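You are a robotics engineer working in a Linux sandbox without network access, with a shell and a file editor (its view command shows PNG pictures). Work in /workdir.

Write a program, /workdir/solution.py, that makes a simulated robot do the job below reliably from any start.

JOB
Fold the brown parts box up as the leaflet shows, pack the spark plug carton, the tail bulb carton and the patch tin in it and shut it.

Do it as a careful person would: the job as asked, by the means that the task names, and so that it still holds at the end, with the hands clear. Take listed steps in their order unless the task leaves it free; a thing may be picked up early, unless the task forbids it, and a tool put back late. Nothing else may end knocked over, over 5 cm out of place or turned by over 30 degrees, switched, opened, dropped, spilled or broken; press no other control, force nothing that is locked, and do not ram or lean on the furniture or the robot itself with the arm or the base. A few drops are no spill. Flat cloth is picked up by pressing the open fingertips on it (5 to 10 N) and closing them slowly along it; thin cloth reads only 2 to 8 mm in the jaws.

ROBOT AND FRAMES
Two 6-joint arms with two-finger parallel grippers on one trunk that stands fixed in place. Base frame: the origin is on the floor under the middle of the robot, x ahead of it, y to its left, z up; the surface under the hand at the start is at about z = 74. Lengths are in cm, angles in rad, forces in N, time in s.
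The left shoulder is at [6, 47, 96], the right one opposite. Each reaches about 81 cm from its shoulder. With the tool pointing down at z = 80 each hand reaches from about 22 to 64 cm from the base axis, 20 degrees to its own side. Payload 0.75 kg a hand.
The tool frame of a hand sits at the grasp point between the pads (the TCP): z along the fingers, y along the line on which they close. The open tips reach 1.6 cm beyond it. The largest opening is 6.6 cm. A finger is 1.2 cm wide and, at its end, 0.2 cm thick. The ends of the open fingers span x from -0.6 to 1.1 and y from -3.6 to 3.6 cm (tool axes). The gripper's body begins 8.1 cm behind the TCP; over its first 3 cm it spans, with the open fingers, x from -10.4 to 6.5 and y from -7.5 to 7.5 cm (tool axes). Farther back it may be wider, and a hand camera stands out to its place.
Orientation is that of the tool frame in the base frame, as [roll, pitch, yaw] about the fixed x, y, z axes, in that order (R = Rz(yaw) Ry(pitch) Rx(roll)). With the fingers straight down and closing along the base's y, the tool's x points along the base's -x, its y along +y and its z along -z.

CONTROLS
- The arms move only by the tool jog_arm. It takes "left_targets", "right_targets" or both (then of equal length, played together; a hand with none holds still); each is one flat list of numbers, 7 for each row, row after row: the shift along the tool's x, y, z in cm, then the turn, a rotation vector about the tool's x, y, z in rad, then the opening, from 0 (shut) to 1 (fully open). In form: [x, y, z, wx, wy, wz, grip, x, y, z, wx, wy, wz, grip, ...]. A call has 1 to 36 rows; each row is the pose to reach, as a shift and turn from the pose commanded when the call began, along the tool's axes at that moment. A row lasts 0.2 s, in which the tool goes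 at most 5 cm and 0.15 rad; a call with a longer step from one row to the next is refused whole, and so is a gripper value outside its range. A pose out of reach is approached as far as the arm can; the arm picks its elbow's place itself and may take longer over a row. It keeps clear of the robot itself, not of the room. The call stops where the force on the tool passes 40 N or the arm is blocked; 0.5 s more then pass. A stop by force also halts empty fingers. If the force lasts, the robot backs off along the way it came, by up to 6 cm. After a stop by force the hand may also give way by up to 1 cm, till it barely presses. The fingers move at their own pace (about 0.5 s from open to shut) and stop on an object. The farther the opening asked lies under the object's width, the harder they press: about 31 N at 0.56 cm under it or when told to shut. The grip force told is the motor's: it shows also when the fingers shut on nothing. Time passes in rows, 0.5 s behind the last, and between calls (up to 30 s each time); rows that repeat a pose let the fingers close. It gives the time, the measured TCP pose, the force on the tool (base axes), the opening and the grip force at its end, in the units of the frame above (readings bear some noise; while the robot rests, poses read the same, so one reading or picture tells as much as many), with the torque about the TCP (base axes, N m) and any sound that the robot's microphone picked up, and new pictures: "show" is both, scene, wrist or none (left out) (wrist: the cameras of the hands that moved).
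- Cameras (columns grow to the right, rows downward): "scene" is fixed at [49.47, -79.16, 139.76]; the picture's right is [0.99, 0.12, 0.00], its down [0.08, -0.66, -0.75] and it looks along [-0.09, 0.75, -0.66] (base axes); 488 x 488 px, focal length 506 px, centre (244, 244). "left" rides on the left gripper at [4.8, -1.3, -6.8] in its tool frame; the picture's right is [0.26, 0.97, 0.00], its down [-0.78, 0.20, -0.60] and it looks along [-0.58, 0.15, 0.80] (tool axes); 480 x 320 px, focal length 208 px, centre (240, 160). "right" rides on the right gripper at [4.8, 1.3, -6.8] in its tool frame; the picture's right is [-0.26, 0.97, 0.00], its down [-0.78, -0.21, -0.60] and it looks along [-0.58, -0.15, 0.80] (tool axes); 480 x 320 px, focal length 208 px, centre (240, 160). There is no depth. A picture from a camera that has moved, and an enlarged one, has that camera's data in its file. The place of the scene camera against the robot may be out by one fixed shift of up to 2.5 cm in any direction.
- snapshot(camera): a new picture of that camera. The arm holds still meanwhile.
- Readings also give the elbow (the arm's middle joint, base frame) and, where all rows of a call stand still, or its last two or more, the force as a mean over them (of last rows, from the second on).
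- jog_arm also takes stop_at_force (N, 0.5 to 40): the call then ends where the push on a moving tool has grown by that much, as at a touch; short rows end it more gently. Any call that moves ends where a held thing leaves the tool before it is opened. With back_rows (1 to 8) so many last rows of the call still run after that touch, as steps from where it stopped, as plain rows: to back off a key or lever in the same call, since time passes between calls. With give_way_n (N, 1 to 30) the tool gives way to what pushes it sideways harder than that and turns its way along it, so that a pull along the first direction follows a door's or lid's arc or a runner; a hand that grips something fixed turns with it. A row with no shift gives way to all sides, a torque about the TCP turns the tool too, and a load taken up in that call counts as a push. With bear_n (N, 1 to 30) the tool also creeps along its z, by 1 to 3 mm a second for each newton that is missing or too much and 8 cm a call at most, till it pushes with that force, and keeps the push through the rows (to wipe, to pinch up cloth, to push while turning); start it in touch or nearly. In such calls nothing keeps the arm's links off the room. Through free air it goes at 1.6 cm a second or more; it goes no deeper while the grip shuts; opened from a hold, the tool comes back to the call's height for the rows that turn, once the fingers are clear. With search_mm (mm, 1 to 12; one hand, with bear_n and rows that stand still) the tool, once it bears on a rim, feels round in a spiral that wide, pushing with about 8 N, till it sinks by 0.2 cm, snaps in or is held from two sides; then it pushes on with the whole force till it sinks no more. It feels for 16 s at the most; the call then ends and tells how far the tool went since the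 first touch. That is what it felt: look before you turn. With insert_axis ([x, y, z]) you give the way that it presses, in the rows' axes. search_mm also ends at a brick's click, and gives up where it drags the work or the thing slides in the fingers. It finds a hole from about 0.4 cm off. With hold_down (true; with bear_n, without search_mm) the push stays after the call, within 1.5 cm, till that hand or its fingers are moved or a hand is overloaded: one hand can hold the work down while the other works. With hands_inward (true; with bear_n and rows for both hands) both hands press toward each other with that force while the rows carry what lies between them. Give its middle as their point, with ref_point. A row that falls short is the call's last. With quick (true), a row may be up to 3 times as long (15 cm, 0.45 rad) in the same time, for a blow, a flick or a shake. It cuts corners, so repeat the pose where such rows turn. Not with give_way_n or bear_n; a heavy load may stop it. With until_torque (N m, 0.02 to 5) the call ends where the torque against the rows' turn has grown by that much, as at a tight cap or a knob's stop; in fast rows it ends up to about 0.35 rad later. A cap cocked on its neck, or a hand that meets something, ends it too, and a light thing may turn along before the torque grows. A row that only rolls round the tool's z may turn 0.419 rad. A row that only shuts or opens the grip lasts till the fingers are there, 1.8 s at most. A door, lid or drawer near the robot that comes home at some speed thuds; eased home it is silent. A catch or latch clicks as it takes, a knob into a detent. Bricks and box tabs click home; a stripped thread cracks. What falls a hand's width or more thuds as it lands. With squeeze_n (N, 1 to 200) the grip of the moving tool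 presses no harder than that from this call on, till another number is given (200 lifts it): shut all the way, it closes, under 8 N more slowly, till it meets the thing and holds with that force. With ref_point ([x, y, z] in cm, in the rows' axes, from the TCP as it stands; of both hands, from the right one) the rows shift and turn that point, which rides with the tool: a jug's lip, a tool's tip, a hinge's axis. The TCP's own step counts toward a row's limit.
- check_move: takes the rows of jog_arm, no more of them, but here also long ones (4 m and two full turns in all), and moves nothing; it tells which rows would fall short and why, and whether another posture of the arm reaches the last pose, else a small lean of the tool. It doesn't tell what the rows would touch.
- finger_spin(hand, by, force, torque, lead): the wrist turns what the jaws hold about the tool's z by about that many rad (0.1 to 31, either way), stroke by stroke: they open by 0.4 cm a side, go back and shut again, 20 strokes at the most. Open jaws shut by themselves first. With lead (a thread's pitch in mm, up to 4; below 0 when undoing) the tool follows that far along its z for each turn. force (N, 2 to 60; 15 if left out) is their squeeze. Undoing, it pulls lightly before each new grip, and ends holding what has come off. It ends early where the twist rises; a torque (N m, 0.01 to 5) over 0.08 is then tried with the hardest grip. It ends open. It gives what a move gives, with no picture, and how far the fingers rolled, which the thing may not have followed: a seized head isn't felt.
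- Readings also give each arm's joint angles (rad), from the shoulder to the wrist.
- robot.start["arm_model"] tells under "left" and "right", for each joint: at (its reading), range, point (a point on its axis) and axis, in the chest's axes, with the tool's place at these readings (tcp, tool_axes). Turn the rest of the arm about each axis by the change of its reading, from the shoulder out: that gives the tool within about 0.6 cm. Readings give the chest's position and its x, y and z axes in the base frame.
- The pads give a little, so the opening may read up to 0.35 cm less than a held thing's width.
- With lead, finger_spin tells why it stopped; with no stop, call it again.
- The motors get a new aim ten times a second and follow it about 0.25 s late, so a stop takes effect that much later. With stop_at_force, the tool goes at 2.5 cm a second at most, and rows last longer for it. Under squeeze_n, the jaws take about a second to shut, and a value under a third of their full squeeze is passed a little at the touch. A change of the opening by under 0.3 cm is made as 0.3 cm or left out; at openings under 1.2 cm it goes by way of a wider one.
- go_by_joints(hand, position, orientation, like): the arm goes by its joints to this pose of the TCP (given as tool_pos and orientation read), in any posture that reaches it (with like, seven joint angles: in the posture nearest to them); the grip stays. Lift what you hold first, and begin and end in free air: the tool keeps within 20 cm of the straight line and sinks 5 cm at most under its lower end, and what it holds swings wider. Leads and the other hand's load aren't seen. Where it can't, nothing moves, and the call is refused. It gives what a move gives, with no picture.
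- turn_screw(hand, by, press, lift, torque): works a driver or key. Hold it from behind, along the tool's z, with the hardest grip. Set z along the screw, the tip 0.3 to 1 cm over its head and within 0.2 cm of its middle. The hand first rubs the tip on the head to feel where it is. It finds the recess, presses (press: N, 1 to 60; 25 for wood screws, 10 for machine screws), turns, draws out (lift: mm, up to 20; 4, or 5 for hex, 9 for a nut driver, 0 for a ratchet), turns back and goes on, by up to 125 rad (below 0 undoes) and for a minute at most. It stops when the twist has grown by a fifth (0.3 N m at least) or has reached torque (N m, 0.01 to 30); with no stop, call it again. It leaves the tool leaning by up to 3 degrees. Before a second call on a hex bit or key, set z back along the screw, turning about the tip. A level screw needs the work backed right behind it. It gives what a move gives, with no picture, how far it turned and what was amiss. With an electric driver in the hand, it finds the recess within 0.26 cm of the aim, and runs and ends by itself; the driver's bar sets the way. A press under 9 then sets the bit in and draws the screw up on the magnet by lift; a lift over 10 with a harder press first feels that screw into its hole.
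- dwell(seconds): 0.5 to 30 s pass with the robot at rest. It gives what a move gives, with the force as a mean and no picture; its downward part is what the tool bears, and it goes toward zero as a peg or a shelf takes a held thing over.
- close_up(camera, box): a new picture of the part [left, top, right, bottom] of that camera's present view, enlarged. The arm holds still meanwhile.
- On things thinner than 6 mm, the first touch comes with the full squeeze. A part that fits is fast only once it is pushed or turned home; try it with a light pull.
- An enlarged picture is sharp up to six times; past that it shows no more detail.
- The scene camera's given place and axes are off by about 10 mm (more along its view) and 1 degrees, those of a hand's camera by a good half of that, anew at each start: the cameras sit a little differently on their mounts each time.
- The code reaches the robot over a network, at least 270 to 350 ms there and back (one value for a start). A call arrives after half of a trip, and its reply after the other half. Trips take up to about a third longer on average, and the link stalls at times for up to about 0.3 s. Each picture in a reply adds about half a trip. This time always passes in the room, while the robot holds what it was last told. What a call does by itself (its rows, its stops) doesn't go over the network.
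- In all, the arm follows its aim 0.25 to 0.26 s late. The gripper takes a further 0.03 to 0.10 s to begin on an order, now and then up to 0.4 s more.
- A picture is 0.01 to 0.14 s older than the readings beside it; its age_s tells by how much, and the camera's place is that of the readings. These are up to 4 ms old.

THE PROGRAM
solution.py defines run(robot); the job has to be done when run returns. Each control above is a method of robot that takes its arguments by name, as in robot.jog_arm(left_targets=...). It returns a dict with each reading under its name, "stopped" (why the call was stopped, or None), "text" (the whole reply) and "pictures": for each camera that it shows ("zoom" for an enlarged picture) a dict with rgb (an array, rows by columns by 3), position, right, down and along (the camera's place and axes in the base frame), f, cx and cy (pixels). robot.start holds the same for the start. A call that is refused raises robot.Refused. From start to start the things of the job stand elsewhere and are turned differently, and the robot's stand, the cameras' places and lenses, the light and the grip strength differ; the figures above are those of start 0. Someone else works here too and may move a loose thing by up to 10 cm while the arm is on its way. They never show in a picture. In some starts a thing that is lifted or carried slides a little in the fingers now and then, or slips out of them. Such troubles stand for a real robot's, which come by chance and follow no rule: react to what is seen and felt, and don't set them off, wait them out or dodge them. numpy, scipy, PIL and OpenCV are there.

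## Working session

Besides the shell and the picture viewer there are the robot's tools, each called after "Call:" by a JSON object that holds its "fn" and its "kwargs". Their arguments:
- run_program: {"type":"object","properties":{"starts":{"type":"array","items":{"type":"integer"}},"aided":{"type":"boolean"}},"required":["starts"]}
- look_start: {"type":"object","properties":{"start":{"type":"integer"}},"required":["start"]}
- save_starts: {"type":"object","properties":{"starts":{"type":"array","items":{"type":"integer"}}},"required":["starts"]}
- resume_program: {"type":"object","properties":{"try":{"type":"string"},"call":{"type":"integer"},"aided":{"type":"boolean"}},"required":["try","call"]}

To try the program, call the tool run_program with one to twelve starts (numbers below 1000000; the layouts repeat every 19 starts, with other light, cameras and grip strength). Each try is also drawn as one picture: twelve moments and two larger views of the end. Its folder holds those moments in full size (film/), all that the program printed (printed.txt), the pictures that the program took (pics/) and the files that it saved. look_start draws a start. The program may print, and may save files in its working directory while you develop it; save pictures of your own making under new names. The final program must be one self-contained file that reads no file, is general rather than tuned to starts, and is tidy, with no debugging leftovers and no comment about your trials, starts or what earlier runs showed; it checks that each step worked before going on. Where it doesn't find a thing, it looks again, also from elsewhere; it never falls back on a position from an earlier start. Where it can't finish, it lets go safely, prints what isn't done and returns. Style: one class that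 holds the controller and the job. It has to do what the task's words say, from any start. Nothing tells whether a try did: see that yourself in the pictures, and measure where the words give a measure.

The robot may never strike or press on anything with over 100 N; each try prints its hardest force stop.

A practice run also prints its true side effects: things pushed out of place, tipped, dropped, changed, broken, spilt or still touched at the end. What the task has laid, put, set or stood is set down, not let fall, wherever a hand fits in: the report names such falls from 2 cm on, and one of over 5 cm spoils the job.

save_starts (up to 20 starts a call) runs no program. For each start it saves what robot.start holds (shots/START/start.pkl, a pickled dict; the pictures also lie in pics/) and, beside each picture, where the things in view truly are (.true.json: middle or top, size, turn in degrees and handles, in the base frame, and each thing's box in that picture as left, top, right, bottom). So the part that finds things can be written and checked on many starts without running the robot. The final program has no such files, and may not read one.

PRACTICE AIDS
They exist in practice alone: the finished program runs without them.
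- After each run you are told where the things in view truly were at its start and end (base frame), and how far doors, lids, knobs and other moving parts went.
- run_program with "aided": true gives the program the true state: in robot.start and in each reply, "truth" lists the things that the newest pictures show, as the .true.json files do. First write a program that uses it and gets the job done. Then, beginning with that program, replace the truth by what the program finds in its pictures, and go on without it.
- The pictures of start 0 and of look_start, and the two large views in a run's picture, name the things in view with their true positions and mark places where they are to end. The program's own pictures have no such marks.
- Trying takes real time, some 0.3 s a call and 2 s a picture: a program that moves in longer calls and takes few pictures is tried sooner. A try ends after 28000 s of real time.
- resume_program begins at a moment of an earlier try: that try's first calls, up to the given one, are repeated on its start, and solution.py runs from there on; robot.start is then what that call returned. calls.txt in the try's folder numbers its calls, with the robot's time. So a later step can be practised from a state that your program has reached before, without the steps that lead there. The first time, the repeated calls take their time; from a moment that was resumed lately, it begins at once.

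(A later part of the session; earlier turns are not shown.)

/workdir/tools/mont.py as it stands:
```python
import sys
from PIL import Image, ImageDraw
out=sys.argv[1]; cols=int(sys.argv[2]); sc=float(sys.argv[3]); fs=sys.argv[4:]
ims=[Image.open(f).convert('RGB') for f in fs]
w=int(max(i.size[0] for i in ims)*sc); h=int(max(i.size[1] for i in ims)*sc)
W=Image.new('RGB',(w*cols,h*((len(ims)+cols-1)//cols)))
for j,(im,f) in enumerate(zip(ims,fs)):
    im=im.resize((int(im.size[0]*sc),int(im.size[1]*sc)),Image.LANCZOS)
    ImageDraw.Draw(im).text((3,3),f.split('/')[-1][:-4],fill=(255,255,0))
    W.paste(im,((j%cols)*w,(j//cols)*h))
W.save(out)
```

```bash
cd /workdir; cat src/f_look.py src/g_hand.py
```

```text
    # ------------------------------------------------------------------------------------ finding the box

    def fit_box(self, views, pose, folds, sought=()):
        """Fits the box to views, starting from a pose and folds; the sought folds may stand at any angle."""
        folds = dict(folds)
        for name in sought:
            folds[name] = max(range(0, 141, 7), key=lambda angle: sum(
                agreement(view, pose, {**folds, name: angle}, np.zeros((1, 3)))[0] for view in views))
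        loose = {name: 6.0 for name, panel in PANELS.items()
                 if name in sought or folds[name] > 3 or ("ear" in name and folds[panel.parent] > 60)}
        cameras = [vec(.04, .04, .04, .002, .002, .002) if view.arm else vec(.2, .2, .2, .001, .001, .001) for view in views]
        return align(views, pose, folds, (vec(2, 2, 5), loose, cameras), (1.4, .8, .4, .25))

    def look(self, arm=None, *sought, guesses=({},)):
        """Finds the box anew, with the scene camera and with a hand's camera, and tells how far it has moved.
        The guesses are the ways in which its folds may have changed."""
        def best(fits):
            return max(fits, key=lambda fit: fit.matched * fit.share ** 3)

        views = [self.scene_view(self.from_box(0, 5, 3))] + [self.hand_view(arm) for arm in [arm] if arm]
        guesses = [{**self.folds, **guess} for guess in guesses]
        fit = best(self.fit_box(views, self.pose, folds, some) for folds in guesses for some in {(), sought})
        if fit.share < .75:
            wide = views + [self.scene_view(), *(self.hand_view(other) for other in self.arms if other is not arm)]
            poses = [search(wide, self.pose, folds, 12, 30) for folds in guesses]
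            views[0] = self.scene_view(vec(*poses[0][:2], TABLE + 3), 34)
            fit = best([fit, *(self.fit_box(views, pose, folds, some)
                               for pose, folds in zip(poses, guesses) for some in {(), sought})])
        if fit.share < .5:
            raise Miss("the box is not seen")
        moved = norm(fit.pose[:2] - self.pose[:2]) + 10 * abs(rad(fit.pose[2] - self.pose[2]))
        self.pose, self.folds = fit.pose, fit.folds
        return moved

    # --------------------------------------------------------------------------------- finding the things

    def spot(self, name, view, floor=0.0, worst=.36):
        """The pose of a thing in a view, or None."""
        misfit, place = min(fit_thing(view, THINGS[name], floor), key=lambda fit: fit[0], default=(worst, None))
        return place if misfit < worst else None

    def survey(self):
        """Views of the table, first as the arms stand and then from other places."""
        yield self.scene_view()
        for x, y, heading in ((27, 46, 0), (30, 25, 0), (38, 35, -35), (30, 30, 40)):
            for arm in self.arms:
                self.travel(arm, Way(vec(x, y * arm.side, 98), tool_rot(heading * arm.side, 5), OPEN), 20)
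                yield self.hand_view(arm)
            yield self.scene_view()

    def locate(self, *names):
        """Looks for things until each of them has been seen."""
        missing = [name for name in names if self.places.get(name) is None]
        if missing:
            for view in self.survey():
                self.places.update({name: self.spot(name, view, worst=.3) for name in missing})
                missing = [name for name in missing if self.places[name] is None]
                if not missing:
                    break
            else:
                raise Miss(f"the {missing[0]} was not found")
            for arm in self.arms:
                self.park(arm, 20)

    # --------------------------------------------------------------------------------- carrying the things

    def plan_carry(self, name, goals, most_roll):
        """The arm, the grasp and the set-down that take a thing to one of the goals (x, y, floor, heading)."""
        place = self.places[name]
        arm = self.front_arm if place[1] > 0 else self.lid_arm
        rolls = sorted(range(-most_roll, most_roll + 1, 6), key=abs)
        for roll in rolls:
            for x, y, floor, heading in goals:
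                for tilt in (10, 5, 15, 0, 20, 25, -5, 30, -10):
                    for start, end in ((a, b) for a in (place[2], place[2] + 180) for b in (heading, heading + 180)):
                        ends = [Way(vec(*where, TABLE + low + GRIP_HEIGHT) - rot @ TIP, rot) for where, low, rot in (
                            (place[:2], 0, tool_rot(start, tilt, roll)), ((x, y), floor, tool_rot(end, tilt, roll)))]
                        if all(at_ease(arm.shoulder, way.pos + up * UP, way.rot) for way in ends for up in (0, 7)):
                            return Record(arm=arm, grasp=ends[0], goal=ends[1])
        return None

    def approach(self, name, goals, most_roll):
        """Brings a hand over a thing and sees that it still lies there. Returns the plan to carry it, or None."""
        for _ in range(4):
            self.locate(name)
            expected, plan = self.places[name], self.plan_carry(name, goals, most_roll)
            if plan is None:
                return None
            arm = plan.arm
            self.park(self.other(arm))
            self.travel(arm, Way(plan.grasp.pos + 7 * UP, plan.grasp.rot, OPEN))
            self.settle(arm)
            place = self.places[name] = self.spot(name, self.hand_view(arm))
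            if place is not None and norm(place[:2] - expected[:2]) < 2 and abs(wrapped(place[2] - expected[2], 180)) < 20:
                plan = self.plan_carry(name, goals, most_roll)
                if plan and plan.arm is arm and norm(turn_between(arm.aim.rot, plan.grasp.rot)) < .5:
                    return plan
        return None

    def carry(self, name, goals, height, most_roll=0, into_box=False):
        """Picks a thing up and sets it down at one of the goals. Tells whether it got there in the fingers."""
        plan = self.approach(name, goals, most_roll)
        if plan is None:
            return False
        arm, goal, breadth = plan.arm, plan.goal, THINGS[name].size[1]

        def held():
            return abs(self.opening(arm) - breadth) < .6

        def set_down(way):
            self.move(arm, Way(way.pos + height * UP, way.rot), step=2)
            self.settle(arm)
            self.move(arm, Way(way.pos + UP), Way(way.pos - .1 * UP), step=.8, rest=2)
            if held():
                self.places[name] = vec(*(way.pos + way.rot @ TIP)[:2], bearing(way.rot[:, 1]) + 90)

        self.move(arm, Way(plan.grasp.pos + 2.6 * UP, plan.grasp.rot, min(OPEN, breadth + 2.6)))
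        self.settle(arm)
        self.move(arm, plan.grasp, step=1)
        self.move(arm, Way(width=0), rest=3, squeeze_n=7)
        self.places[name] = None
        try:
            if held():
                self.move(arm, Way(plan.grasp.pos + height * UP), Way(goal.pos + height * UP, goal.rot), step=2)
            if held() and into_box:
                before = self.pose
                self.look(arm)
                goal = carried(goal, before, self.pose)
            if held():
                set_down(goal)
        except Miss:
            self.move(arm, Way(vec(*arm.aim.pos[:2], goal.pos[2] + height)))
            set_down(plan.grasp)
            raise
        finally:
            self.move(arm, Way(width=breadth + .9), rest=3)
            self.move(arm, Way(vec(*arm.aim.pos[:2], TABLE + 11)), step=1.5)
        return self.places[name] is not None

    def put_aside(self, name):
        """Takes a thing to a free spot beside the place where the box is folded."""
        for _ in range(4):
            self.locate(name)
            side = np.sign(self.places[name][1])
            others = [place for other, place in self.places.items() if other != name and place is not None]
            spots = [vec(x, y * side) for y in (47, 50, 44) for x in (44, 50, 38, 54, 35)]
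            goals = [(*spot, 0, 0) for spot in spots if all(norm(spot - place[:2]) > 9.5 for place in others)]
            if self.carry(name, goals, 3.3, most_roll=30):
                return
        raise Miss(f"the {name} could not be put aside")

    def clear_table(self):
        self.locate(*THINGS)
        for name in sorted(THINGS, key=lambda name: -abs(self.places[name][1])):
            self.locate(name)
            if -40 < self.places[name][1] < 42:
                self.put_aside(name)

    # ------------------------------------------------------------------------------- holding and moving

    def hold(self, arm, x, y, rot, press=10, toe=TIP, z=BOARD, width=0):
        """Presses the fingertips down on the box at a point of its frame."""
        self.travel(arm, self.way(arm, (x, y, 8), rot, width, toe=toe))
        self.move(arm, self.way(arm, (x, y, z + 1), rot, toe=toe))
        self.settle(arm)
        self.move(arm, *(self.way(arm, (x, y, z), rot, force=(0, 0, -push), toe=toe) for push in (0, press)),
                  step=.5, rest=2)

    def lift_off(self, arm, height=8):
        self.move(arm, Way(force=np.zeros(3)), Way(arm.aim.pos + height * UP))

    def let_go(self, arm, width=2.5, back=5):
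        self.move(arm, Way(width=width, force=np.zeros(3)), rest=2)
        self.move(arm, Way(arm.aim.pos - back * arm.aim.rot[:, 2]))

    def withdraw(self):
        """Lets go of the box and takes both hands away from it."""
        for arm in self.arms:
            with suppress(Miss, self.robot.Refused):
                if arm.aim.pos[2] < TABLE + 22:
                    self.let_go(arm, min(OPEN, self.opening(arm) + 1.5), 6)
            with suppress(Miss, self.robot.Refused):
                self.park(arm, 20)

    def drag_flat(self, path, press=6):
        """Draws the box, with its lid laid out flat, along a path of poses under two pressing fingertips."""
        plans = []
        for arm, y in zip(self.arms, (-1, 22)):
            x = min(range(-4, 5, 2), key=lambda x: abs(self.from_box(x, y, 0)[0] - 38))
            points = [carried(Way(self.from_box(x, y, BOARD), np.eye(3)), self.pose, pose).pos for pose in path]
            rot = self.leaning(arm, points, 0)
            self.hold(arm, x, y, rot, press, HEEL)
            plans.append([Way(end - rot @ HEEL, force=press * (TABLE_FRICTION * (end - start) / norm(end - start) - UP))
                          for start, end in zip(points, points[1:])])
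        self.move_both(plans, step=5, rest=3)
        self.move_both([[Way(force=-press * UP), Way(force=np.zeros(3)), Way(arm.aim.pos + 10 * UP, width=OPEN)]
                        for arm in self.arms])

    def drag_by_wall(self, path):
        """Draws the box along a path of poses by its locked front wall."""
        arm = self.front_arm
        self.park(self.lid_arm, 12)
        for tilt in range(8, 49, 5):
            rot = tool_rot(self.pose[2] + 180, tilt)
            ways = [carried(self.way(arm, (0, -7.3, 3.4), rot), self.pose, pose) for pose in path]
            if all(at_ease(arm.shoulder, way.pos + up * UP, way.rot) for way in ways for up in (0, 6)):
                break
        self.travel(arm, self.way(arm, (0, -7.3, 8), rot, 4))
        self.settle(arm)
        self.move(arm, ways[0])
        self.move(arm, Way(width=0), rest=2, squeeze_n=12)
        self.move(arm, *ways[1:], step=1.5, turn=.06, rest=2)
        self.let_go(arm, 3, 7)

    def drag(self, goal):
        """Brings the box to a pose."""
        for _ in range(5):
            change = vec(*(goal - self.pose)[:2], wrapped(goal[2] - self.pose[2]))
            if norm(change[:2]) < 1.5 and abs(change[2]) < 4:
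                return
            path = self.pose + np.outer(np.linspace(0, 1, 9), change)
            (self.drag_by_wall if self.locked else self.drag_flat)(path)
            self.pose = path[-1]
            self.look(self.front_arm)
        raise Miss("the box could not be drawn into place")

    # ------------------------------------------------------------------------------ working on one crease

    def crease_plane(self, arm, name, hinge, outward, heading, tilt=8, length=0):
        """The upright plane across a panel's crease in which a hand works, leaning by the tilt towards the heading.
        The hinge and both directions are given in the box frame."""
        return Record(arm=arm, name=name, hinge=vec(*hinge, 0), outward=vec(*polar(1, outward), 0), heading=heading,
                      sense=np.sign(wrapped(outward - heading)), tilt=tilt, length=length)

    def in_plane(self, plane, toe, out, up, roll, span, press=0, push=0, width=None):
        """The way that puts a toe (INNER, OUTER or their MIDDLE) out from the crease and up from the table.
        The roll raises the outer finger; the toes lie a span apart, which is also asked of the jaws unless a width is.
        The hand presses downwards and pushes inwards."""
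        return self.way(plane.arm, plane.hinge + plane.outward * out + UP * up,
                        tool_rot(self.pose[2] + plane.heading, plane.tilt, roll * plane.sense),
                        span if width is None else width, -press * UP - push * plane.outward,
                        vec(.85 if plane.tilt > 0 else -.15, toe * plane.sense * span / 2, TIP[2]))

    def work(self, plane, toe, *rows, **options):
        self.move(plane.arm, *(self.in_plane(plane, toe, *row) for row in rows), **options)

    def toe_at(self, plane, toe):
        """Where a toe is: out from the crease and up from the table."""
        arm, now = plane.arm, self.measured(plane.arm)
        offset = self.to_box(now.pos + now.rot @ vec(arm.toe[0], toe * plane.sense * self.opening(arm) / 2, TIP[2]))
        return vec((offset - plane.hinge) @ plane.outward, offset[2] - plane.hinge[2])

    def outer_share(self, plane):
        """The part of the push on the table that the outer toe bears."""
        arm = plane.arm
        torque = vec(*self.reply[arm.name + "_ft_torque"]) * self.mirror * self.mirror[1]
        torque = 100 * torque @ self.box_rot() @ np.cross(plane.outward, UP)
        return .5 + torque / max(self.reply[arm.name + "_force"][2], 5) / max(self.opening(arm), 3)

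    def straddle(self, plane, press):
        """Presses the inner toe on the board inside a crease and brings the outer finger against the panel's edge."""
        edge = polar(plane.length, self.folds[plane.name])
        middle, roll = max(edge[0] + .4 + edge[1] / 8, OPEN + .2 - plane.length) - OPEN / 2, -deg(BOARD / OPEN)
        self.work(plane, MIDDLE, (middle, edge[1] + 1.2, roll, OPEN))
        self.settle(plane.arm)
        self.work(plane, MIDDLE, *((middle, up, roll, OPEN) for up in (1, .5, .15)), (middle, .15, roll, OPEN, press),
                  step=1.2, rest=2)
        if edge[1] < .6:
            for _ in range(5):
                share = self.outer_share(plane)
                if .15 < share < .6:
                    break
                roll += -.8 if share <= .15 else .5
                self.work(plane, MIDDLE, (middle, .15, roll, OPEN, press), rest=2)
            plane.hinge[2] += self.toe_at(plane, OUTER)[1] + .08
            self.work(plane, MIDDLE, (middle + .1, .15, roll, OPEN - .7, press), rest=3, squeeze_n=15)
        else:
            self.work(plane, INNER, (middle - OPEN / 2, BOARD, 0, OPEN - .9, press), rest=3, squeeze_n=12)
        return edge[1]

    def bend(self, plane, goal, top=38, squeeze=12, press=20):
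        """Bends a panel towards the goal and returns the angle that it should have reached. The hand rolls about its
        inner toe while the outer finger takes the edge along; a panel that stands steeply enough is then pushed on
        by closing the jaws."""
        high = self.straddle(plane, press)
        out, length = self.toe_at(plane, INNER)[0], plane.length

        def row(roll, angle, bite):
            slant = rad(angle - roll)
            span = (length * np.cos(slant) + .15 - out * np.cos(rad(roll)) if angle - roll < 90
                    else (.15 - out * np.sin(rad(angle))) / np.sin(slant))
            return out, BOARD, roll, min(OPEN, span - min(bite, 0)), press * (1 - roll / 240), 0, span - bite

        path = [(roll, roll + deg(np.arcsin(min(.9, (high - out * np.sin(rad(roll))) / length))), .8)
                for roll in np.linspace(0, top, 13)]
        if path[-1][1] > top + 55 and goal > top + 80:
            most = top + deg(np.arccos((.35 + out * np.cos(rad(top))) / length))
            path += [(top, angle, .1) for angle in np.linspace(top + 80, min(goal, most), 6)]
        path = [point for point in path if point[1] <= goal]
        self.work(plane, INNER, *(row(*point) for point in path), turn=.06, rest=2, squeeze_n=squeeze)
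        self.call("dwell", seconds=4)
        self.work(plane, INNER, *(row(roll, angle, -.5) for roll, angle, _ in path[::-1]), (out, BOARD, 0, OPEN, press),
                  (out, BOARD, 0, OPEN), (out, 1, 0, OPEN), (out, 8, 0, OPEN))
        return path[-1][1]

    def crease(self, plane, station, least, goal, **options):
        """Bends a panel again and again, with the box at a station, until it stands at the least angle by itself."""
        reached = 0
        for _ in range(12):
            self.drag(station)
            self.park(self.other(plane.arm))
            self.travel(plane.arm, self.in_plane(plane, MIDDLE, 2, 8, 0, OPEN), 7.5)
            if self.look(plane.arm, plane.name) > 2:
                continue
            lack = least - self.folds[plane.name]
            if lack <= 0:
                return
            if reached > goal - 3:
                goal = min(goal + min(lack + 3, 8) / SET, 168)
            reached = self.bend(plane, goal, **options)
        raise Miss(f"the {plane.name} does not stay up")

    def pinching(self, arm):
        return .12 < self.opening(arm) < .6
```

```bash
cd /workdir; cat src/h_job.py; cat dev/h.py; cat dev/x2.py; cat dev/x3.py; cat tools/mk.sh
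```

```text
    # ------------------------------------------------------------------------------------ folding the tray

    def fold_sides(self):
        for name, sign, pose, tilt in (("near side", 1, vec(45, 7, 180), 15), ("far side", -1, vec(38.5, 11, 180), 5)):
            plane = self.crease_plane(self.front_arm, name, (SIDE * sign, -3), 90 - 90 * sign, 90, tilt, WALL)
            self.crease(plane, pose, 88.5, 150)

    def fold_ear(self, arm, hand, end):
        """Turns an ear in about its upright crease, beyond square. Tells whether it stayed in the fingers."""
        across, along = (1 if hand == "near" else -1), (1 if end == "back" else -1)
        start, lean = self.folds[f"{hand} {end} ear"], 3 / np.tan(rad(self.folds[f"{hand} side"]))

        def outward(angle):
            return vec(-across * np.sin(rad(angle)), along * np.cos(rad(angle)), 0)

        sense = np.sign(self.box_rot() @ outward(80) @ (self.from_box(9 * across, 7 * along, 0) - arm.shoulder))

        def way(angle, width=0, up=3.2, aside=0):
            rot = tool_rot(self.pose[2] + bearing(sense * outward(angle)))
            return self.way(arm, vec(across * (SIDE + .1 + aside), along * 7.3, up) + 3.6 * outward(angle), rot, width)

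        self.travel(arm, way(start, 3.5, 8, lean), 8)
        self.settle(arm)
        self.move(arm, way(start, 3.5, 3, lean))
        self.move(arm, way(start, 0, 3, lean), rest=2, squeeze_n=12)
        if not self.pinching(arm):
            self.let_go(arm, 3.5, 6)
            return False
        self.move(arm, *(way(angle) for angle in np.linspace(start + 15, 152, 10)), turn=.14, rest=2)
        self.call("dwell", seconds=4)
        held = self.pinching(arm)
        self.move(arm, *(way(angle) for angle in np.linspace(137, 95, 4)), turn=.14)
        self.move(arm, way(95, 3), way(95, 3), way(95, 3, 9))
        return held

    def fold_ears(self):
        for arm, end, held in ((self.front_arm, "front", 20), (self.lid_arm, "back", -15)):
            holder = self.other(arm)
            self.drag(MIDDLE_STATION)
            self.hold(holder, 0, held, self.leaning(holder, [self.from_box(0, held, 0)]), toe=HEEL)
            for hand in ("near", "far"):
                name = f"{hand} {end} ear"
                for _ in range(4):
                    if self.folds[name] > 80:
                        break
                    if self.look(arm, name) > 4:
                        raise Miss("the box has moved")
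                    if self.fold_ear(arm, hand, end):
                        self.folds[name] = 88
                else:
                    raise Miss(f"the {name} slips")
            self.lift_off(holder)
        self.park(self.lid_arm)

    def raise_front(self, plane):
        """Gets a fingertip under the lifted edge of the front and pushes the whole front upright once."""
        arc = [(*polar(9.2, angle) + (0, .15), -45, 3.5) for angle in (*range(10, 91, 10), 97, 97, 97, 80, 65, 50, 38)]
        self.work(plane, OUTER, (12.5, 2, -45, 3.5))
        self.settle(plane.arm)
        self.work(plane, OUTER, (11.8, .5, -42, 3.5), (9.7, .5, -42, 3.5), step=.7)
        self.work(plane, OUTER, *arc, (13, 4, -48, 3.5), step=1.2)

    def toes(self, plane, *pairs, **options):
        """Leads the inner and the outer toe through pairs of places."""
        self.work(plane, INNER, *((*inner, bearing(vec(*outer) - inner), norm(vec(*outer) - inner))
                                  for inner, outer in pairs), **options)

    def roll_over(self, plane):
        """Stands the front wall up with the outer finger while the inner one folds the inner wall over the ears."""
        if self.folds["top"] + self.folds["inner"] < 60:
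            arc = [(polar(9, angle), polar(9, angle) + (3.7, -4.1)) for angle in (37, 50, 60, 70, 80, 90, 100)]
        else:
            arc = [((6, 8.9), (10.1, 4)), ((2.9, 8.9), (7, 4)), ((-.1, 8), (4, 3.1)), ((-1.5, 8.3), (2.6, 3.4))]
        self.toes(plane, arc[0])
        self.settle(plane.arm)
        self.toes(plane, *arc[1:], step=1)
        self.toes(plane, ((-2.85, 8.1), (.6, 4.1)), ((-3.7, 6.75), (.5, 3.6)), ((-3.9, 5.45), (.5, 3.3)),
                  ((-3.7, 3.8), (.5, 2.8)), step=.7, turn=.07)
        self.lift_off(self.lid_arm, 10)
        self.park(self.lid_arm)
        self.toes(plane, ((-4.1, 2.7), (.4, 2.3)), ((-3.5, 1.6), (.4, 1.5)), ((-2.5, .9), (.4, .9)), step=.7, turn=.07)

    def seat_tabs(self, plane):
        """Pinches the doubled wall and rocks it until both tabs click into the floor. Tells whether they have."""
        clicks = self.clicks
        self.work(plane, MIDDLE, (-.7, .8, 0, 2), rest=3, squeeze_n=200)
        self.work(plane, MIDDLE, (-.33, .85, 0, 1, 0, 0, 0), rest=3)
        for rock in (5, 6, 7, 8, 9, 10):
            if self.clicks >= clicks + 2:
                break
            for roll, press in ((-rock, 0), (rock, 8)):
                self.work(plane, MIDDLE, (-.33, .85, roll, 1, press, 0, 0), rest=2)
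        self.work(plane, MIDDLE, (-.33, .9, 0, 1, 0, 0, 0))
        if self.clicks >= clicks + 2:
            self.let_go(plane.arm, 3, 8)
            return True
        self.toes(plane, ((-2.5, .9), (.4, .9)), ((-4.3, 2), (.8, 2)), ((-5, 6), (1.5, 5)), ((-3, 12), (3.5, 11)), step=1)
        return False

    def fold_front(self):
        """Stands the front wall up, rolls the inner wall over the ears and locks its tabs in the floor."""
        arm, holder = self.arms
        edge = self.crease_plane(arm, "inner", (0, -13.3), -90, 180, 8, 5.05)
        plane = self.crease_plane(arm, "front", (-.4, -FRONT), -90, 180, 2)
        guesses = [{}] + [{"front": front, "top": top, "inner": inner}
                          for front, top, inner in ((90, 88, 92), (55, 55, 35), (45, 35, 65), (85, 75, 45))]
        self.look(arm, guesses=guesses)
        for _ in range(5):
            if self.folds["front"] < 25:
                self.crease(edge, MIDDLE_STATION, 11, 50, top=40, squeeze=4)
            self.drag(MIDDLE_STATION)
            self.travel(arm, self.in_plane(plane, OUTER, 13, 8, -25, 5), 12 if self.folds["front"] > 25 else 8)
            self.hold(holder, 0, 1, tool_rot(self.pose[2] + 180, 5, 30), 12)
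            if self.folds["front"] < 25:
                self.raise_front(plane)
            self.look(arm, "front")
            if self.folds["front"] < 25:
                self.withdraw()
                continue
            self.roll_over(plane)
            clicked = self.seat_tabs(plane)
            self.look(arm, guesses=guesses[1:])
            if clicked and self.folds["front"] > 80:
                self.folds.update(front=90, top=90, inner=90)
                self.locked = True
                return
        raise Miss("the front wall does not lock")

    def fold_lid_flaps(self):
        arm = self.lid_arm
        for name, sign, tilt in (("near wing", 1, 4), ("far wing", -1, -4)):
            self.crease(self.crease_plane(arm, name, (9.2 * sign, 21.5), 90 - 90 * sign, -90, tilt, 4.27), LID_STATION, 91, 160)
        self.crease(self.crease_plane(arm, "flap", (0, 27.05), 90, 180, 3, 4.4), LID_STATION, 44, 92)

    # ----------------------------------------------------------------------------------------------- packing

    def in_slot(self, name):
        """Whether a thing lies in its place in the box."""
        place = self.places[name]
        return (place is not None and norm(self.to_box(vec(*place[:2], TABLE))[:2] - (THINGS[name].slot, SLOT_Y)) < 1.5
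                and abs(wrapped(place[2] - self.pose[2] - 90, 180)) < 20)

    def pack(self):
        for name, thing in THINGS.items():
            for _ in range(5):
                if name in self.packed:
                    break
                self.drag(MIDDLE_STATION)
                self.locate(name)
                goals = [(*self.from_box(thing.slot, SLOT_Y, 0)[:2], BOARD, self.pose[2] + 90)]
                plan = self.plan_carry(name, goals, 0)
                if plan is None:
                    self.put_aside(name)
                elif self.carry(name, goals, 6.7, into_box=True):
                    seen = self.spot(name, self.hand_view(plan.arm), BOARD)
                    self.places[name] = self.places[name] if seen is None else seen
                    if self.in_slot(name):
                        self.packed.add(name)
            if name not in self.packed:
                raise Miss(f"the {name} could not be packed")

    # ---------------------------------------------------------------------------------------------- shutting

    def behind_lid(self, plane, back, lid, out=.35, press=0, push=0):
        """The way that sets the shut fingers against the lid's outside, nearer to its crease as it comes over."""
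        along = np.interp(back + lid, (90, 112), (12.5, 4))
        return self.in_plane(plane, MIDDLE, *on_lid(back, lid, along, out=out), -45, 0, press, push)

    def lift_lid(self, plane):
        """Lifts the lid by its flap, so that a finger finds room under it afterwards."""
        arm, (back, lid, flap) = plane.arm, (self.folds[name] for name in ("back", "lid", "flap"))

        def row(back, flap, down=2.9, width=0):
            return *on_lid(back, lid, LID, flap, down), back + lid + flap - 90, width

        self.travel(arm, self.in_plane(plane, MIDDLE, *row(back, flap, 6.5, 3)))
        self.settle(arm)
        self.work(plane, MIDDLE, row(back, flap, 2.9, 3), step=1)
        self.work(plane, MIDDLE, row(back, flap), rest=2, squeeze_n=20)
        if self.pinching(arm):
            self.work(plane, MIDDLE, *(row(angle, np.interp(angle, (0, 30), (flap, 40))) for angle in (10, 20, 30, 45, 62)),
                      step=1.5, rest=3)
            self.work(plane, MIDDLE, row(45, 45), row(30, flap), step=1.5)
        self.let_go(arm, 3, 5)

    def raise_lid(self, plane):
        """Bends the back wall upright once, so that it stays half way up."""
        arm, holder = plane.arm, self.front_arm
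        self.hold(holder, 1.2, -4.3, tool_rot(self.pose[2] + 180, 8, -8), 13)
        for _ in range(4):
            if self.look(arm, "back") > 3:
                raise Miss("the box has moved")
            if self.folds["back"] + self.folds["lid"] > 10:
                break
            self.lift_lid(plane)
        else:
            raise Miss("the lid does not come up")
        back, lid = self.folds["back"], self.folds["lid"]
        edge = on_lid(back, lid)
        self.travel(arm, self.in_plane(plane, MIDDLE, edge[0] + 8, edge[1] + 2, -40, 0), 12)
        self.work(plane, MIDDLE, (edge[0] + 4, edge[1] - 2.2, -45, 0), (*on_lid(back, lid, 12.5, out=1.6), -45, 0), step=1.5)
        self.move(arm, *(self.behind_lid(plane, angle, 0) for angle in np.linspace(back + 5, 90, 9)), step=1.5, rest=4)
        self.move(arm, *(self.behind_lid(plane, angle, 0) for angle in (80, 70, 60, 50, 40, 32)), step=1.5)
        self.lift_off(holder, 9)
        self.folds.update(back=41, lid=2)

    def lower_lid(self, plane):
        """Brings the back wall upright and the lid more than half way down, and keeps it there."""
        arm, holder = plane.arm, self.front_arm
        self.hold(holder, 0, -7.3, tool_rot(self.pose[2] + 90, 45), 12, HEEL, RIM_HEIGHT, 6)
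        back, lid = self.folds["back"], self.folds["lid"]
        start = self.behind_lid(plane, back, lid, 2.5)
        if norm(start.pos - arm.aim.pos) > 6:
            self.travel(arm, start._replace(pos=start.pos + 9 * self.box_rot()[:, 1]), 12)
        self.move(arm, start)
        self.settle(arm)
        self.move(arm, *(self.behind_lid(plane, angle, lid) for angle in np.linspace(back + 5, 90, 6)),
                  *(self.behind_lid(plane, 90, angle, .3, *polar(4.5, 90 - angle))
                    for angle in np.linspace(lid + 8, 54, 7)), step=1.2, rest=3)
        self.move(holder, Way(force=np.zeros(3)), *(self.way(holder, (0, y, z), holder.aim.rot, toe=HEEL)
                                                     for y, z in ((-11, 9), (-14, 14))))
        self.folds.update(back=90, lid=54)

    def tuck(self, plane):
        """Lowers the lid with one hand while the other bends the flap in behind the front wall."""
        arm = self.front_arm
        front = self.crease_plane(arm, "flap", (0, 0), -90, 180)

        def on_flap(lid, flap, out=.2, push=0):
            y, z = on_lid(90, lid, LID, flap, 2.6, out)
            return self.in_plane(front, OUTER, -y, z, -40, 4.2, 0, push)

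        self.work(front, OUTER, (13, 17, -40, 4.2))
        self.look(arm, "lid")
        lid, flap = self.folds["lid"] + self.folds["back"] - 90, self.folds["flap"]
        self.move(arm, on_flap(lid, flap, 3))
        self.settle(arm)
        self.move(arm, on_flap(lid, flap + 3), step=.8)
        lag = np.clip(54 - lid, -8, 8)
        path = [(max(angle, lid), max(bend, flap + 5), push) for angle, bend, push in (
            (58, 70, 1.5), (62, 84, 3), (65, 98, 4), (68, 110, 4.5), (70.5, 115, 4.5), (73, 112, 4.5), (75, 108, 4))]
        fine = [np.array(a) + (np.array(b) - a) * part for a, b in zip([(lid, flap + 3, 0), *path], path)
                for part in (1 / 3, 2 / 3, 1)]
        self.move_both([[on_flap(angle, bend, push=push) for angle, bend, push in fine],
                        [self.behind_lid(plane, 90, angle + lag, .3, 4 + push, max(push, 2.5)) for angle, _, push in fine]],
                       rest=2)
        self.move_both([[self.in_plane(front, OUTER, out, up, -40, 4.2) for out, up in ((7, 6.7), (8.5, 7), (11, 9), (12, 13))],
                        [self.behind_lid(plane, 90, angle + lag, .3, 8, 2) for angle in (77, 80, 83, 86)]], step=3, rest=3)
        self.move(plane.arm, Way(force=np.zeros(3)))
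        self.work(plane, MIDDLE, (8, 11, -45, 0), (20, 14, -45, 0))

    def press_lid(self):
        """Presses the lid's front edge down level with the rim."""
        arm = self.front_arm
        front = self.crease_plane(arm, "lid", (0, 0), -90, 180)
        self.work(front, MIDDLE, (8, 14, -10, 0), (5, 10.5, -10, 0))
        self.settle(arm)
        self.work(front, MIDDLE, (5, 7, -10, 0, 1), (5, RIM_HEIGHT + .2, -10, 0, 2), step=.5, rest=3)
        self.work(front, MIDDLE, (5, 8, -10, 0), (9, 14, -10, OPEN))

    def is_shut(self):
        return self.folds["back"] > 83 and abs(self.folds["back"] + self.folds["lid"] - 180) < 4

    def shut(self):
        plane = self.crease_plane(self.lid_arm, "lid", (0, 0), 90, 180, 3)
        guesses = [{"back": 88, "lid": lid, "flap": 90} for lid in (80, 90)] + [
            {"back": back, "lid": lid, "flap": 55} for back, lid in ((50, 35), (60, 42), (72, 50))]
        self.look(self.front_arm, guesses=[{}, *guesses])
        for _ in range(8):
            if self.is_shut():
                return
            if self.folds["lid"] > 68:
                self.press_lid()
                self.look(self.front_arm, guesses=guesses)
                continue
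            self.drag(SHUT_STATION)
            if self.folds["back"] < 30:
                self.raise_lid(plane)
                self.look(self.front_arm, "back")
                continue
            self.lower_lid(plane)
            self.tuck(plane)
            self.look(self.front_arm, guesses=guesses)
        raise Miss("the lid does not stay shut")

    # --------------------------------------------------------------------------------------------- the job

    def attempt(self, step):
        """Does a step, beginning it anew after a mishap. Returns what is still amiss, if anything."""
        for again in range(3):
            try:
                if again:
                    with suppress(Miss):
                        self.look()
                return step()
            except (Miss, self.robot.Refused) as mishap:
                trouble = str(mishap)
                self.withdraw()
        return trouble

    def run(self):
        steps = {"finding the box": self.calibrate, "clearing room": self.clear_table, "the sides": self.fold_sides,
                 "the ears": self.fold_ears, "the front wall": self.fold_front, "the lid's flaps": self.fold_lid_flaps,
                 "packing": self.pack, "shutting": self.shut}
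        for index, step in enumerate(steps.values()):
            trouble = self.attempt(step)
            if trouble:
                print(f"Stopped because {trouble}. Not done: {', '.join(list(steps)[index:])}.")
                return
        for arm in self.arms:
            self.park(arm, 12)
        print("The box is folded, packed and shut.")


def run(robot):
    BoxJob(robot).run()


# ======================================================================== practice harness
import pickle, os, sys, time, traceback
np.set_printoptions(precision=2, suppress=True, linewidth=220)
import types; sys.modules['solmod']=types.ModuleType('solmod'); sys.modules['solmod'].Way=Way; Way.__module__='solmod'
TNAME={'front':'front wall','top':'wall top','inner':'inner wall','back':'back wall','lid':'lid','flap':'lid flap'}
class Dev(BoxJob):
    def __init__(s,robot):
        s.n=0; s.truth={}; s.log=[]; s.note(robot.start); super().__init__(robot)
    def note(s,r):
        s.seen={x['name'].replace('brown parts ','').replace('box ',''):x for x in r.get('truth') or []}; s.truth.update(s.seen)
    def call(s,control,**k):
        s.n+=1; r=super().call(control,**k); s.note(r)
        if r.get('stopped'): print(s.n,'STOPPED',r['stopped'][:70])
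        for l in r['text'].split('\n'):
            if 'heard' in l or 'short' in l: print(s.n,'NOTE',l[:120])
        return r
    def true_pose(s):
        b=s.truth['box']; m=s.mirror[1]
        return vec(b['centre'][0],b['centre'][1]*m,(b['yaw'] if m>0 else 180-b['yaw'])%360)
    def tname(s,n):
        if n in TNAME: return TNAME[n]
        if ' ' not in n or 'tab' in n: return None
        h,p=n.split(' ',1); return ('right ' if (h=='near')==(s.mirror[1]>0) else 'left ')+{'wing':'lid wing'}.get(p,p)
    def true_folds(s): return {n:s.truth.get(s.tname(n),{}).get('now',0.) for n in PANELS}
    def ang(s):
        sh=lambda n:''.join(w[0] for w in n.split()) if ' ' in n else n
        return ' '.join(f"{sh(n)}={a:.0f}" for n,a in s.true_folds().items() if abs(a)>1.5)
    def state(s): return {k:v for k,v in s.__dict__.items() if k not in('robot','log','lastfit','fits')}
    def save(s,name):
        pickle.dump(s.state(),open(name+'.pkl','wb')); print('saved',name,'at call',s.n)
    def load(s,f): s.__dict__.update(pickle.load(open(f,'rb')))
    def diag(s):
        if 'box' not in s.seen: return s.ang()
        e=s.true_pose(); return f"{s.ang()} box({e[0]:.1f},{e[1]:.1f},{e[2]:.0f})t{s.truth['box']['tilt']}"
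    def say(s,*a): print(f"{s.n:3d}",*a)
    def look(s,arm=None,*sought,**k):
        s.fits=[]; r=super().look(arm,*sought,**k); s.lastfit=next(f for f in s.fits if f.pose is s.pose); t=s.true_folds(); e=s.pose-s.true_pose(); e[2]=wrapped(e[2])
        s.say('look',sought,'moved %.1f'%r,'pose',s.pose.round(1),'err',e.round(2),'share %.2f'%s.lastfit.share,[round(float(f.share),2) for f in s.fits] if len(s.fits)>2 else '',' '.join(f"{''.join(w[0] for w in n.split()) if ' ' in n else n}={s.folds[n]:.0f}/{t[n]:.0f}" for n in PANELS if s.folds[n]>3 or t[n]>3)); return r
    keep=False
    def fit_box(s,*a):
        f=super().fit_box(*a); s.fits.append(f); return f
    def work(s,plane,toe,*rows,**k):
        super().work(plane,toe,*rows,**k)
        if s.verbose: a=plane.arm; s.say('   ',np.array(rows[-1][:4],float),'in',s.toe_at(plane,-1),'out',s.toe_at(plane,1),'w',s.opening(a),'sh %.1f'%s.outer_share(plane),'F',(vec(*s.reply[a.name+'_force'])*s.mirror@s.box_rot()).round().astype(int),s.diag())
    verbose=True
    def carry(s,name,*a,**k):
        r=super().carry(name,*a,**k); t=s.truth[name]; s.say('carry',name,r,s.places[name],'true',t['centre'],t['yaw'],t['tilt']); return r
    def spot(s,name,view,*a,**k):
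        r=super().spot(name,view,*a,**k); t=s.truth.get(name); m=s.mirror[1]
        if t: s.say('  spot',name,view.arm and view.arm.name,r if r is None else (r.round(1),(r[:2]-vec(t['centre'][0],t['centre'][1]*m)).round(2),round(wrapped(r[2]-t['yaw']*m,180))))
        return r
    def zoom(s,*p,r=20): s.scene_view(s.from_box(*(p or (0,4,4))),r)
    def steps(s,names):
        for n in names.split():
            s.say('== ',n,'t=%.0f'%s.reply['clock'])
            try: getattr(s,n)()
            except (Miss,s.robot.Refused) as e:
                traceback.print_exc(file=sys.stdout,limit=-3); s.say('FAILED',n,e,s.diag()); s.zoom(r=30); return False
            s.say('done',n,s.diag()); s.save(n)
        return True
    def move_both(s,*a,**k):
        super().move_both(*a,**k)
        if s.verbose and s.locked: s.say('    both',*[(s.to_box(m.pos+m.rot@arm.toe),(vec(*s.reply[arm.name+'_force'])*s.mirror@s.box_rot()).round().astype(int)) for arm in s.arms for m in [s.measured(arm)]],s.diag())
    def withdraw(s):
        s.say('WITHDRAW',s.diag()); traceback.print_exc(file=sys.stdout,limit=-3); super().withdraw()
    def ang(s):
        sh=lambda n:''.join(w[0] for w in n.split()) if ' ' in n else n
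        return ' '.join(f"{sh(n)}={a:.0f}" for n,a in s.true_folds().items() if abs(a)>1.5 and not(s.locked and n not in('back','lid','flap','near wing','far wing') and abs(a-90)<6))
def resumed(robot,run,name):
    d=Dev(robot); d.load(f'/workdir/runs/{run}/{name}.pkl'); return d
def run(robot):
    d=Dev(robot); d.verbose=False
    if d.steps('calibrate clear_table fold_sides fold_ears'):
        d.verbose=True; d.steps('fold_front fold_lid_flaps pack shut')
def run(robot):
    d=resumed(robot,'075_start11','fold_ears'); d.steps('fold_front')
#!/bin/bash
# mk.sh [experiment]: build solution.py from src/, with the practice harness if an experiment is named
cd /workdir; cat src/*.py > solution.py
if [ -n "$1" ]; then cat dev/h.py dev/$1.py >> solution.py; fi
python3 -c "import ast;ast.parse(open('solution.py').read())"
```

```bash
cd /workdir; ls runs/077_start11/pics | wc -l; ls runs/077_start11/pics | grep png | sed -n '60,140p' | tr '\n' ' '; P=runs/077_start11/pics; python3 tools/mont.py /tmp/m1.png 2 1.5 $P/403_zoom.png $P/404_right.png $P/430_zoom.png $P/431_right.png; grep -n "look" runs/077_start11/printed.txt | sed -n '1,200p' | cut -c1-260 | tail -50
```

```text
302
278_zoom.png 279_left.png 295_zoom.png 296_right.png 305_zoom.png 306_right.png 317_zoom.png 318_left.png 320_zoom.png 321_left.png 332_zoom.png 333_left.png 343_zoom.png 344_left.png 357_zoom.png 358_left.png 373_zoom.png 374_left.png 383_zoom.png 384_left.png 388_zoom.png 389_right.png 403_zoom.png 404_right.png 419_zoom.png 420_right.png 430_zoom.png 431_right.png 433_zoom.png 434_right.png 447_zoom.png 448_right.png 457_zoom.png 458_right.png 467_zoom.png 468_right.png 477_zoom.png 478_right.png 487_zoom.png 488_right.png 499_zoom.png 500_right.png 515_zoom.png 516_right.png 533_zoom.png 534_left.png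 537_zoom.png 538_right.png 548_zoom.png 549_right.png 551_zoom.png 552_right.png 564_zoom.png 565_right.png 574_zoom.png 575_right.png 585_zoom.png 586_left.png 589_right.png 595_zoom.png 596_right.png 603_right.png 608_left.png 614_zoom.png 615_left.png 622_left.png 626_left.png 633_zoom.png 634_left.png 641_left.png 642_zoom.png 643_left.png 652_zoom.png 653_left.png 658_zoom.png 659_right.png 670_zoom.png 671_right.png 677_zoom.png 678_left.png 688_zoom.png 24:141 look ('far side',) moved 0.3 pose [ 39.3  10.6 180.7] err [-0.48 -0.45 -0.34] share 0.99  ns=80/80 fs=18/16
26:153 look ('far side',) moved 0.8 pose [ 38.6  10.6 181.5] err [-0.56 -0.4  -0.47] share 0.99  ns=80/80 fs=26/27
28:163 look ('far side',) moved 1.1 pose [ 37.7  10.6 182.7] err [-0.56 -0.4  -0.26] share 0.99  ns=80/79 fs=35/35
29:173 look ('far side',) moved 0.1 pose [ 37.7  10.6 182.8] err [-0.53 -0.35 -0.22] share 0.99  ns=80/79 fs=51/50
31:185 look ('far side',) moved 0.3 pose [ 37.4  10.6 183. ] err [-0.55 -0.38  0.  ] share 1.00  ns=80/79 fs=80/80
32:196 look ('far side',) moved 0.3 pose [ 37.2  10.6 183.2] err [-0.57 -0.47 -0.78] share 0.98  ns=80/79 fs=86/84
33:206 look ('far side',) moved 0.3 pose [ 37.   10.7 183.5] err [-0.5  -0.41 -0.5 ] share 0.99  ns=80/79 fs=89/88
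37:219 look () moved 1.3 pose [ 37.6   1.1 179.8] err [-0.6  -0.41 -0.23] share 0.98  ns=79/79 fs=89/87
38:225 look ('near front ear',) moved 0.1 pose [ 37.6   1.1 179.9] err [-0.63 -0.44 -0.06] share 0.98  ns=80/79 fs=88/87
39:236 look ('far front ear',) moved 0.4 pose [ 37.2   1.2 180.4] err [-0.66 -0.4  -0.58] share 0.89  ns=82/80 nfe=88/88 fs=88/87
40:252 look ('near back ear',) moved 0.1 pose [ 37.3   1.3 180.5] err [-0.63 -0.29 -0.53] share 0.91  ns=81/80 nfe=88/88 fs=89/88 ffe=86/87
41:261 look ('far back ear',) moved 0.2 pose [ 37.1   1.3 180.3] err [-0.62 -0.33 -0.66] share 0.94  ns=82/81 nfe=88/88 nbe=88/88 fs=88/88 ffe=86/87
45:272 look () moved 0.1 pose [ 37.    1.3 180.2] err [-0.57 -0.29  0.16] share 0.93 [0.93, 0.68, 0.6, 0.68, 0.68] ns=82/81 nfe=88/88 nbe=88/88 fs=89/88 ffe=86/87 fbe=88/86
46:275 look ('inner',) moved 0.1 pose [ 37.    1.3 180.2] err [-0.63 -0.28  0.18] share 1.00  ns=82/81 nfe=88/88 nbe=88/88 fs=89/88 ffe=86/87 fbe=88/86
53:286 look ('inner',) moved 0.2 pose [ 37.    1.5 180.3] err [-0.65 -0.29 -0.73] share 0.99  top=0/8 inner=18/9 ns=82/81 nfe=88/88 nbe=88/88 fs=89/88 ffe=86/87 fbe=88/86
54:297 look () moved 0.3 pose [ 37.3   0.  179.7] err [-0.64 -0.38 -0.34] share 1.00  top=0/8 inner=17/9 ns=82/81 nfe=88/88 nbe=88/88 fs=89/88 ffe=86/87 fbe=88/86
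58:310 look ('front',) moved 0.1 pose [ 37.3   0.1 179.5] err [-0.52 -0.17 -0.49] share 1.00  front=34/33 top=0/10 inner=20/10 ns=81/81 nfe=88/88 nbe=88/88 fs=89/88 ffe=86/87 fbe=92/86
69:325 look () moved 0.5 pose [ 37.3  -0.3 179.8] err [-0.62 -0.73 -0.16] share 0.97 [1.0, 0.97, 0.65, 1.0] front=86/90 top=55/79 inner=35/100 ns=89/89 nfe=88/90 nbe=88/87 fs=91/90 ffe=86/90 fbe=93/86
73:335 look () moved 0.2 pose [ 42.8  -2.1 180. ] err [-0.7  -0.41  0.04] share 0.99  front=90/90 top=90/79 inner=90/100 ns=89/89 nfe=88/90 nbe=88/87 fs=91/90 ffe=86/90 fbe=88/86
74:339 look ('near wing',) moved 0.1 pose [ 42.8  -2.2 180. ] err [-0.73 -0.51 -0.01] share 1.00  front=92/90 top=90/79 inner=90/100 ns=88/89 nfe=88/90 nbe=88/87 fs=91/90 ffe=86/90 fbe=88/86
84:354 look ('near wing',) moved 0.4 pose [ 42.4  -2.1 179.6] err [-0.67 -0.43 -0.39] share 0.85  front=93/90 top=90/79 inner=90/100 ns=89/89 nfe=88/90 nbe=88/87 nw=0/29 fs=91/90 ffe=86/90 fbe=88/86
95:369 look ('near wing',) moved 0.3 pose [ 42.2  -2.3 179.4] err [-0.7  -0.53 -0.6 ] share 1.00  front=92/90 top=90/79 inner=90/100 ns=88/89 nfe=88/90 nbe=88/87 nw=42/41 fs=91/90 ffe=86/90 fbe=88/86
101:379 look ('near wing',) moved 0.1 pose [ 42.2  -2.2 179.4] err [-0.77 -0.4  -0.6 ] share 1.00  front=92/90 top=90/79 inner=90/100 ns=89/89 nfe=88/90 nbe=88/87 nw=140/90 fs=91/90 ffe=86/90 fbe=88/86
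102:382 look ('far wing',) moved 0.1 pose [ 42.3  -2.2 179.4] err [-0.66 -0.35 -0.56] share 1.00  front=92/90 top=90/79 inner=90/100 ns=89/89 nfe=88/90 nbe=88/87 nw=140/90 fs=90/90 ffe=86/90 fbe=88/86
113:396 look ('far wing',) moved 1.0 pose [ 41.8  -1.9 177.1] err [-0.66 -0.29  0.09] share 0.97  front=93/90 top=90/79 inner=90/100 ns=89/89 nfe=88/90 nbe=88/87 nw=140/90 fs=90/90 ffe=86/90 fbe=88/86 fw=0/19
119:405 look ('far wing',) moved 0.2 pose [ 42.   -1.8 177. ] err [-0.64 -0.21  0.03] share 0.87  front=94/90 top=90/79 inner=90/100 ns=89/89 nfe=88/90 nbe=88/87 nw=140/90 fs=90/90 ffe=86/90 fbe=88/86 fw=0/38
125:415 look ('far wing',) moved 0.4 pose [ 42.3  -1.8 177.2] err [-0.55 -0.22 -0.82] share 0.82  front=94/90 top=90/79 inner=90/100 ns=89/89 nfe=88/90 nbe=88/87 nw=140/90 fs=91/90 ffe=86/90 fbe=88/86 fw=0/44
131:424 look ('far wing',) moved 0.2 pose [ 42.5  -1.9 177.1] err [-0.56 -0.21 -0.85] share 0.79  front=93/90 top=90/79 inner=90/100 ns=88/89 nfe=88/90 nbe=88/87 nw=140/90 fs=91/90 ffe=86/90 fbe=88/86 fw=12/44
137:434 look ('far wing',) moved 0.1 pose [ 42.5  -1.9 177.4] err [-0.6  -0.22 -0.62] share 0.79  front=93/90 top=90/79 inner=90/100 ns=89/89 nfe=88/90 nbe=88/87 nw=140/90 fs=90/90 ffe=86/90 fbe=88/86 fw=9/44
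143:445 look ('far wing',) moved 0.1 pose [ 42.6  -1.9 177.5] err [-0.6  -0.24 -0.53] share 0.82  front=93/90 top=91/79 inner=90/100 ns=89/89 nfe=88/90 nbe=88/87 nw=140/90 fs=90/90 ffe=86/90 fbe=88/86 fw=6/45
154:461 look ('far wing',) moved 0.9 pose [ 42.2  -1.7 174.7] err [-0.65 -0.41 -0.28] share 0.99  front=92/90 top=91/79 inner=90/100 ns=90/89 nfe=88/90 nbe=88/87 nw=140/90 fs=90/90 ffe=86/90 fbe=88/86 fw=47/42
160:478 look () moved 0.3 pose [ 43.1  -1.9 179.2] err [-0.7  -0.28 -0.79] share 0.86  front=91/90 top=91/79 inner=90/100 ns=89/89 nfe=88/90 nbe=88/87 nw=140/90 fs=91/90 ffe=86/90 fbe=85/86 fw=47/88
161:482 look ('far wing',) moved 0.1 pose [ 43.2  -1.9 179.3] err [-0.64 -0.31 -0.69] share 0.99  front=93/90 top=91/79 inner=90/100 ns=89/89 nfe=88/90 nbe=88/87 nw=140/90 fs=90/90 ffe=86/90 fbe=85/86 fw=89/88
167:492 look ('far wing',) moved 0.2 pose [ 43.3  -1.9 179.3] err [-0.57 -0.33 -0.73] share 1.00  front=93/90 top=91/79 inner=90/100 ns=89/89 nfe=88/90 nbe=88/87 nw=140/90 fs=90/90 ffe=86/90 fbe=85/86 fw=96/94
168:495 look ('flap',) moved 0.2 pose [ 43.1  -1.9 179.3] err [-0.77 -0.32 -0.72] share 1.00  front=91/90 top=91/79 inner=90/100 flap=4/0 ns=89/89 nfe=88/90 nbe=88/87 nw=140/90 fs=91/90 ffe=86/90 fbe=85/86 fw=96/94
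178:508 look ('flap',) moved 0.2 pose [ 43.3  -1.8 179.4] err [-0.7  -0.31 -0.57] share 0.96  front=94/90 top=91/79 inner=90/100 flap=21/26 ns=89/89 nfe=88/90 nbe=88/87 nw=140/90 fs=91/90 ffe=86/90 fbe=85/86 fw=96/94
184:517 look ('flap',) moved 0.1 pose [ 43.3  -1.9 179.4] err [-0.72 -0.28 -0.56] share 0.98  front=93/90 top=91/79 inner=90/100 flap=45/46 ns=89/89 nfe=88/90 nbe=88/87 nw=141/90 fs=91/90 ffe=86/90 fbe=85/86 fw=96/94
188:528 look () moved 0.3 pose [ 37.2   0.1 180.5] err [-0.75 -0.21 -0.53] share 0.99  front=91/90 top=91/79 inner=90/100 flap=45/46 ns=89/89 nfe=86/90 nbe=88/87 nw=141/90 fs=91/90 ffe=86/90 fbe=86/86 fw=95/94
190:537 look () moved 0.2 pose [ 37.4   0.  180.4] err [-0.57 -0.28 -0.59] share 0.94  front=92/90 top=91/79 inner=90/100 flap=47/46 ns=89/89 nfe=86/90 nbe=88/87 nw=141/90 fs=91/90 ffe=86/90 fbe=86/86 fw=95/94
194:556 look () moved 0.1 pose [ 37.4  -0.  180.5] err [-0.61 -0.33 -0.49] share 0.93  front=91/90 top=91/79 inner=90/100 flap=45/46 ns=89/89 nfe=86/90 nbe=87/87 nw=141/90 fs=91/90 ffe=86/90 fbe=86/86 fw=95/94
198:574 look () moved 0.1 pose [ 37.3   0.  180.7] err [-0.69 -0.27 -0.3 ] share 0.99  front=92/90 top=91/79 inner=90/100 flap=41/46 ns=91/89 nfe=86/90 nbe=86/87 nw=141/90 fs=90/90 ffe=86/90 fbe=86/86 fw=96/94
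204:583 look () moved 0.1 pose [ 37.3   0.  180.7] err [-0.74 -0.26 -0.27] share 0.99 [0.99, 0.78, 0.75, 0.53, 0.54, 0.48] front=92/90 top=91/79 inner=90/100 flap=40/46 ns=92/89 nfe=86/90 nbe=86/87 nw=141/90 fs=90/90 ffe=86/90 fbe=86/86 fw=96/94
205:593 look () moved 0.5 pose [ 40.7   0.1 178.9] err [-0.69 -0.3  -0.13] share 1.00  front=91/90 top=91/79 inner=90/100 flap=40/46 ns=89/89 nfe=85/90 nbe=86/87 nw=142/90 fs=91/90 ffe=86/90 fbe=86/86 fw=95/94
206:599 look ('back',) moved 0.4 pose [ 40.6   0.4 178.4] err [-0.72 -0.43 -0.58] share 0.97  front=92/90 top=91/79 inner=90/100 flap=42/46 ns=89/89 nfe=85/90 nbe=86/87 nw=142/90 fs=90/90 ffe=86/90 fbe=86/86 fw=95/94
211:610 look ('back',) moved 0.2 pose [ 40.5   0.6 178.4] err [-0.78 -0.34 -0.56] share 0.99  front=93/90 top=91/79 inner=90/100 back=15/17 flap=45/42 ns=89/89 nfe=85/90 nbe=86/87 nw=142/90 fs=91/90 ffe=86/90 fbe=86/86 fw=95/94
213:617 look ('back',) moved 0.2 pose [ 40.7   0.6 178.3] err [-0.62 -0.32 -0.65] share 1.01  front=91/90 top=91/79 inner=90/100 back=33/82 flap=45/42 ns=89/89 nfe=85/90 nbe=86/87 nw=142/90 fs=91/90 ffe=86/90 fbe=86/86 fw=95/94
215:628 look ('lid',) moved 0.1 pose [ 40.7   0.6 178.6] err [-0.55 -0.34 -0.37] share 1.00  front=91/90 top=91/81 inner=90/98 back=92/90 lid=58/59 flap=45/42 ns=89/89 nfe=85/90 nbe=86/90 nw=142/90 fs=90/90 ffe=86/90 fbe=86/90 fw=95/94
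219:637 look () moved 0.9 pose [ 41.2   1.  177.6] err [-0.56 -0.19 -0.45] share 0.98 [0.5, 0.54, 0.98, 0.98, 0.42] front=90/90 top=91/81 inner=90/98 back=53/51 lid=44/50 flap=48/37 ns=90/89 nfe=86/90 nbe=86/90 nw=142/90 fs=90/90 ffe=86/90 fbe=87/90 fw=92/94
221:650 look ('lid',) moved 2.0 pose [ 41.1   3.  177.1] err [-0.6  -1.33 -0.85] share 0.78  front=90/90 top=91/82 inner=90/97 back=83/72 lid=47/56 flap=43/38 ns=90/89 nfe=86/91 nbe=86/107 nw=142/86 fs=90/90 ffe=86/90 fbe=87/88 fw=92/92
225:663 look () moved 10.1 pose [ 41.8  13.  177.3] err [-0.67 -0.38 -0.67] share 0.60 [0.17, 0.27, 0.15, 0.1, 0.32, 0.33, 0.43, 0.44, 0.6, 0.43] front=89/90 top=91/82 inner=90/97 back=65/71 lid=51/55 flap=62/62 ns=91/92 nfe=86/90 nbe=86/89 nw=142/90 fs=90/90 
```

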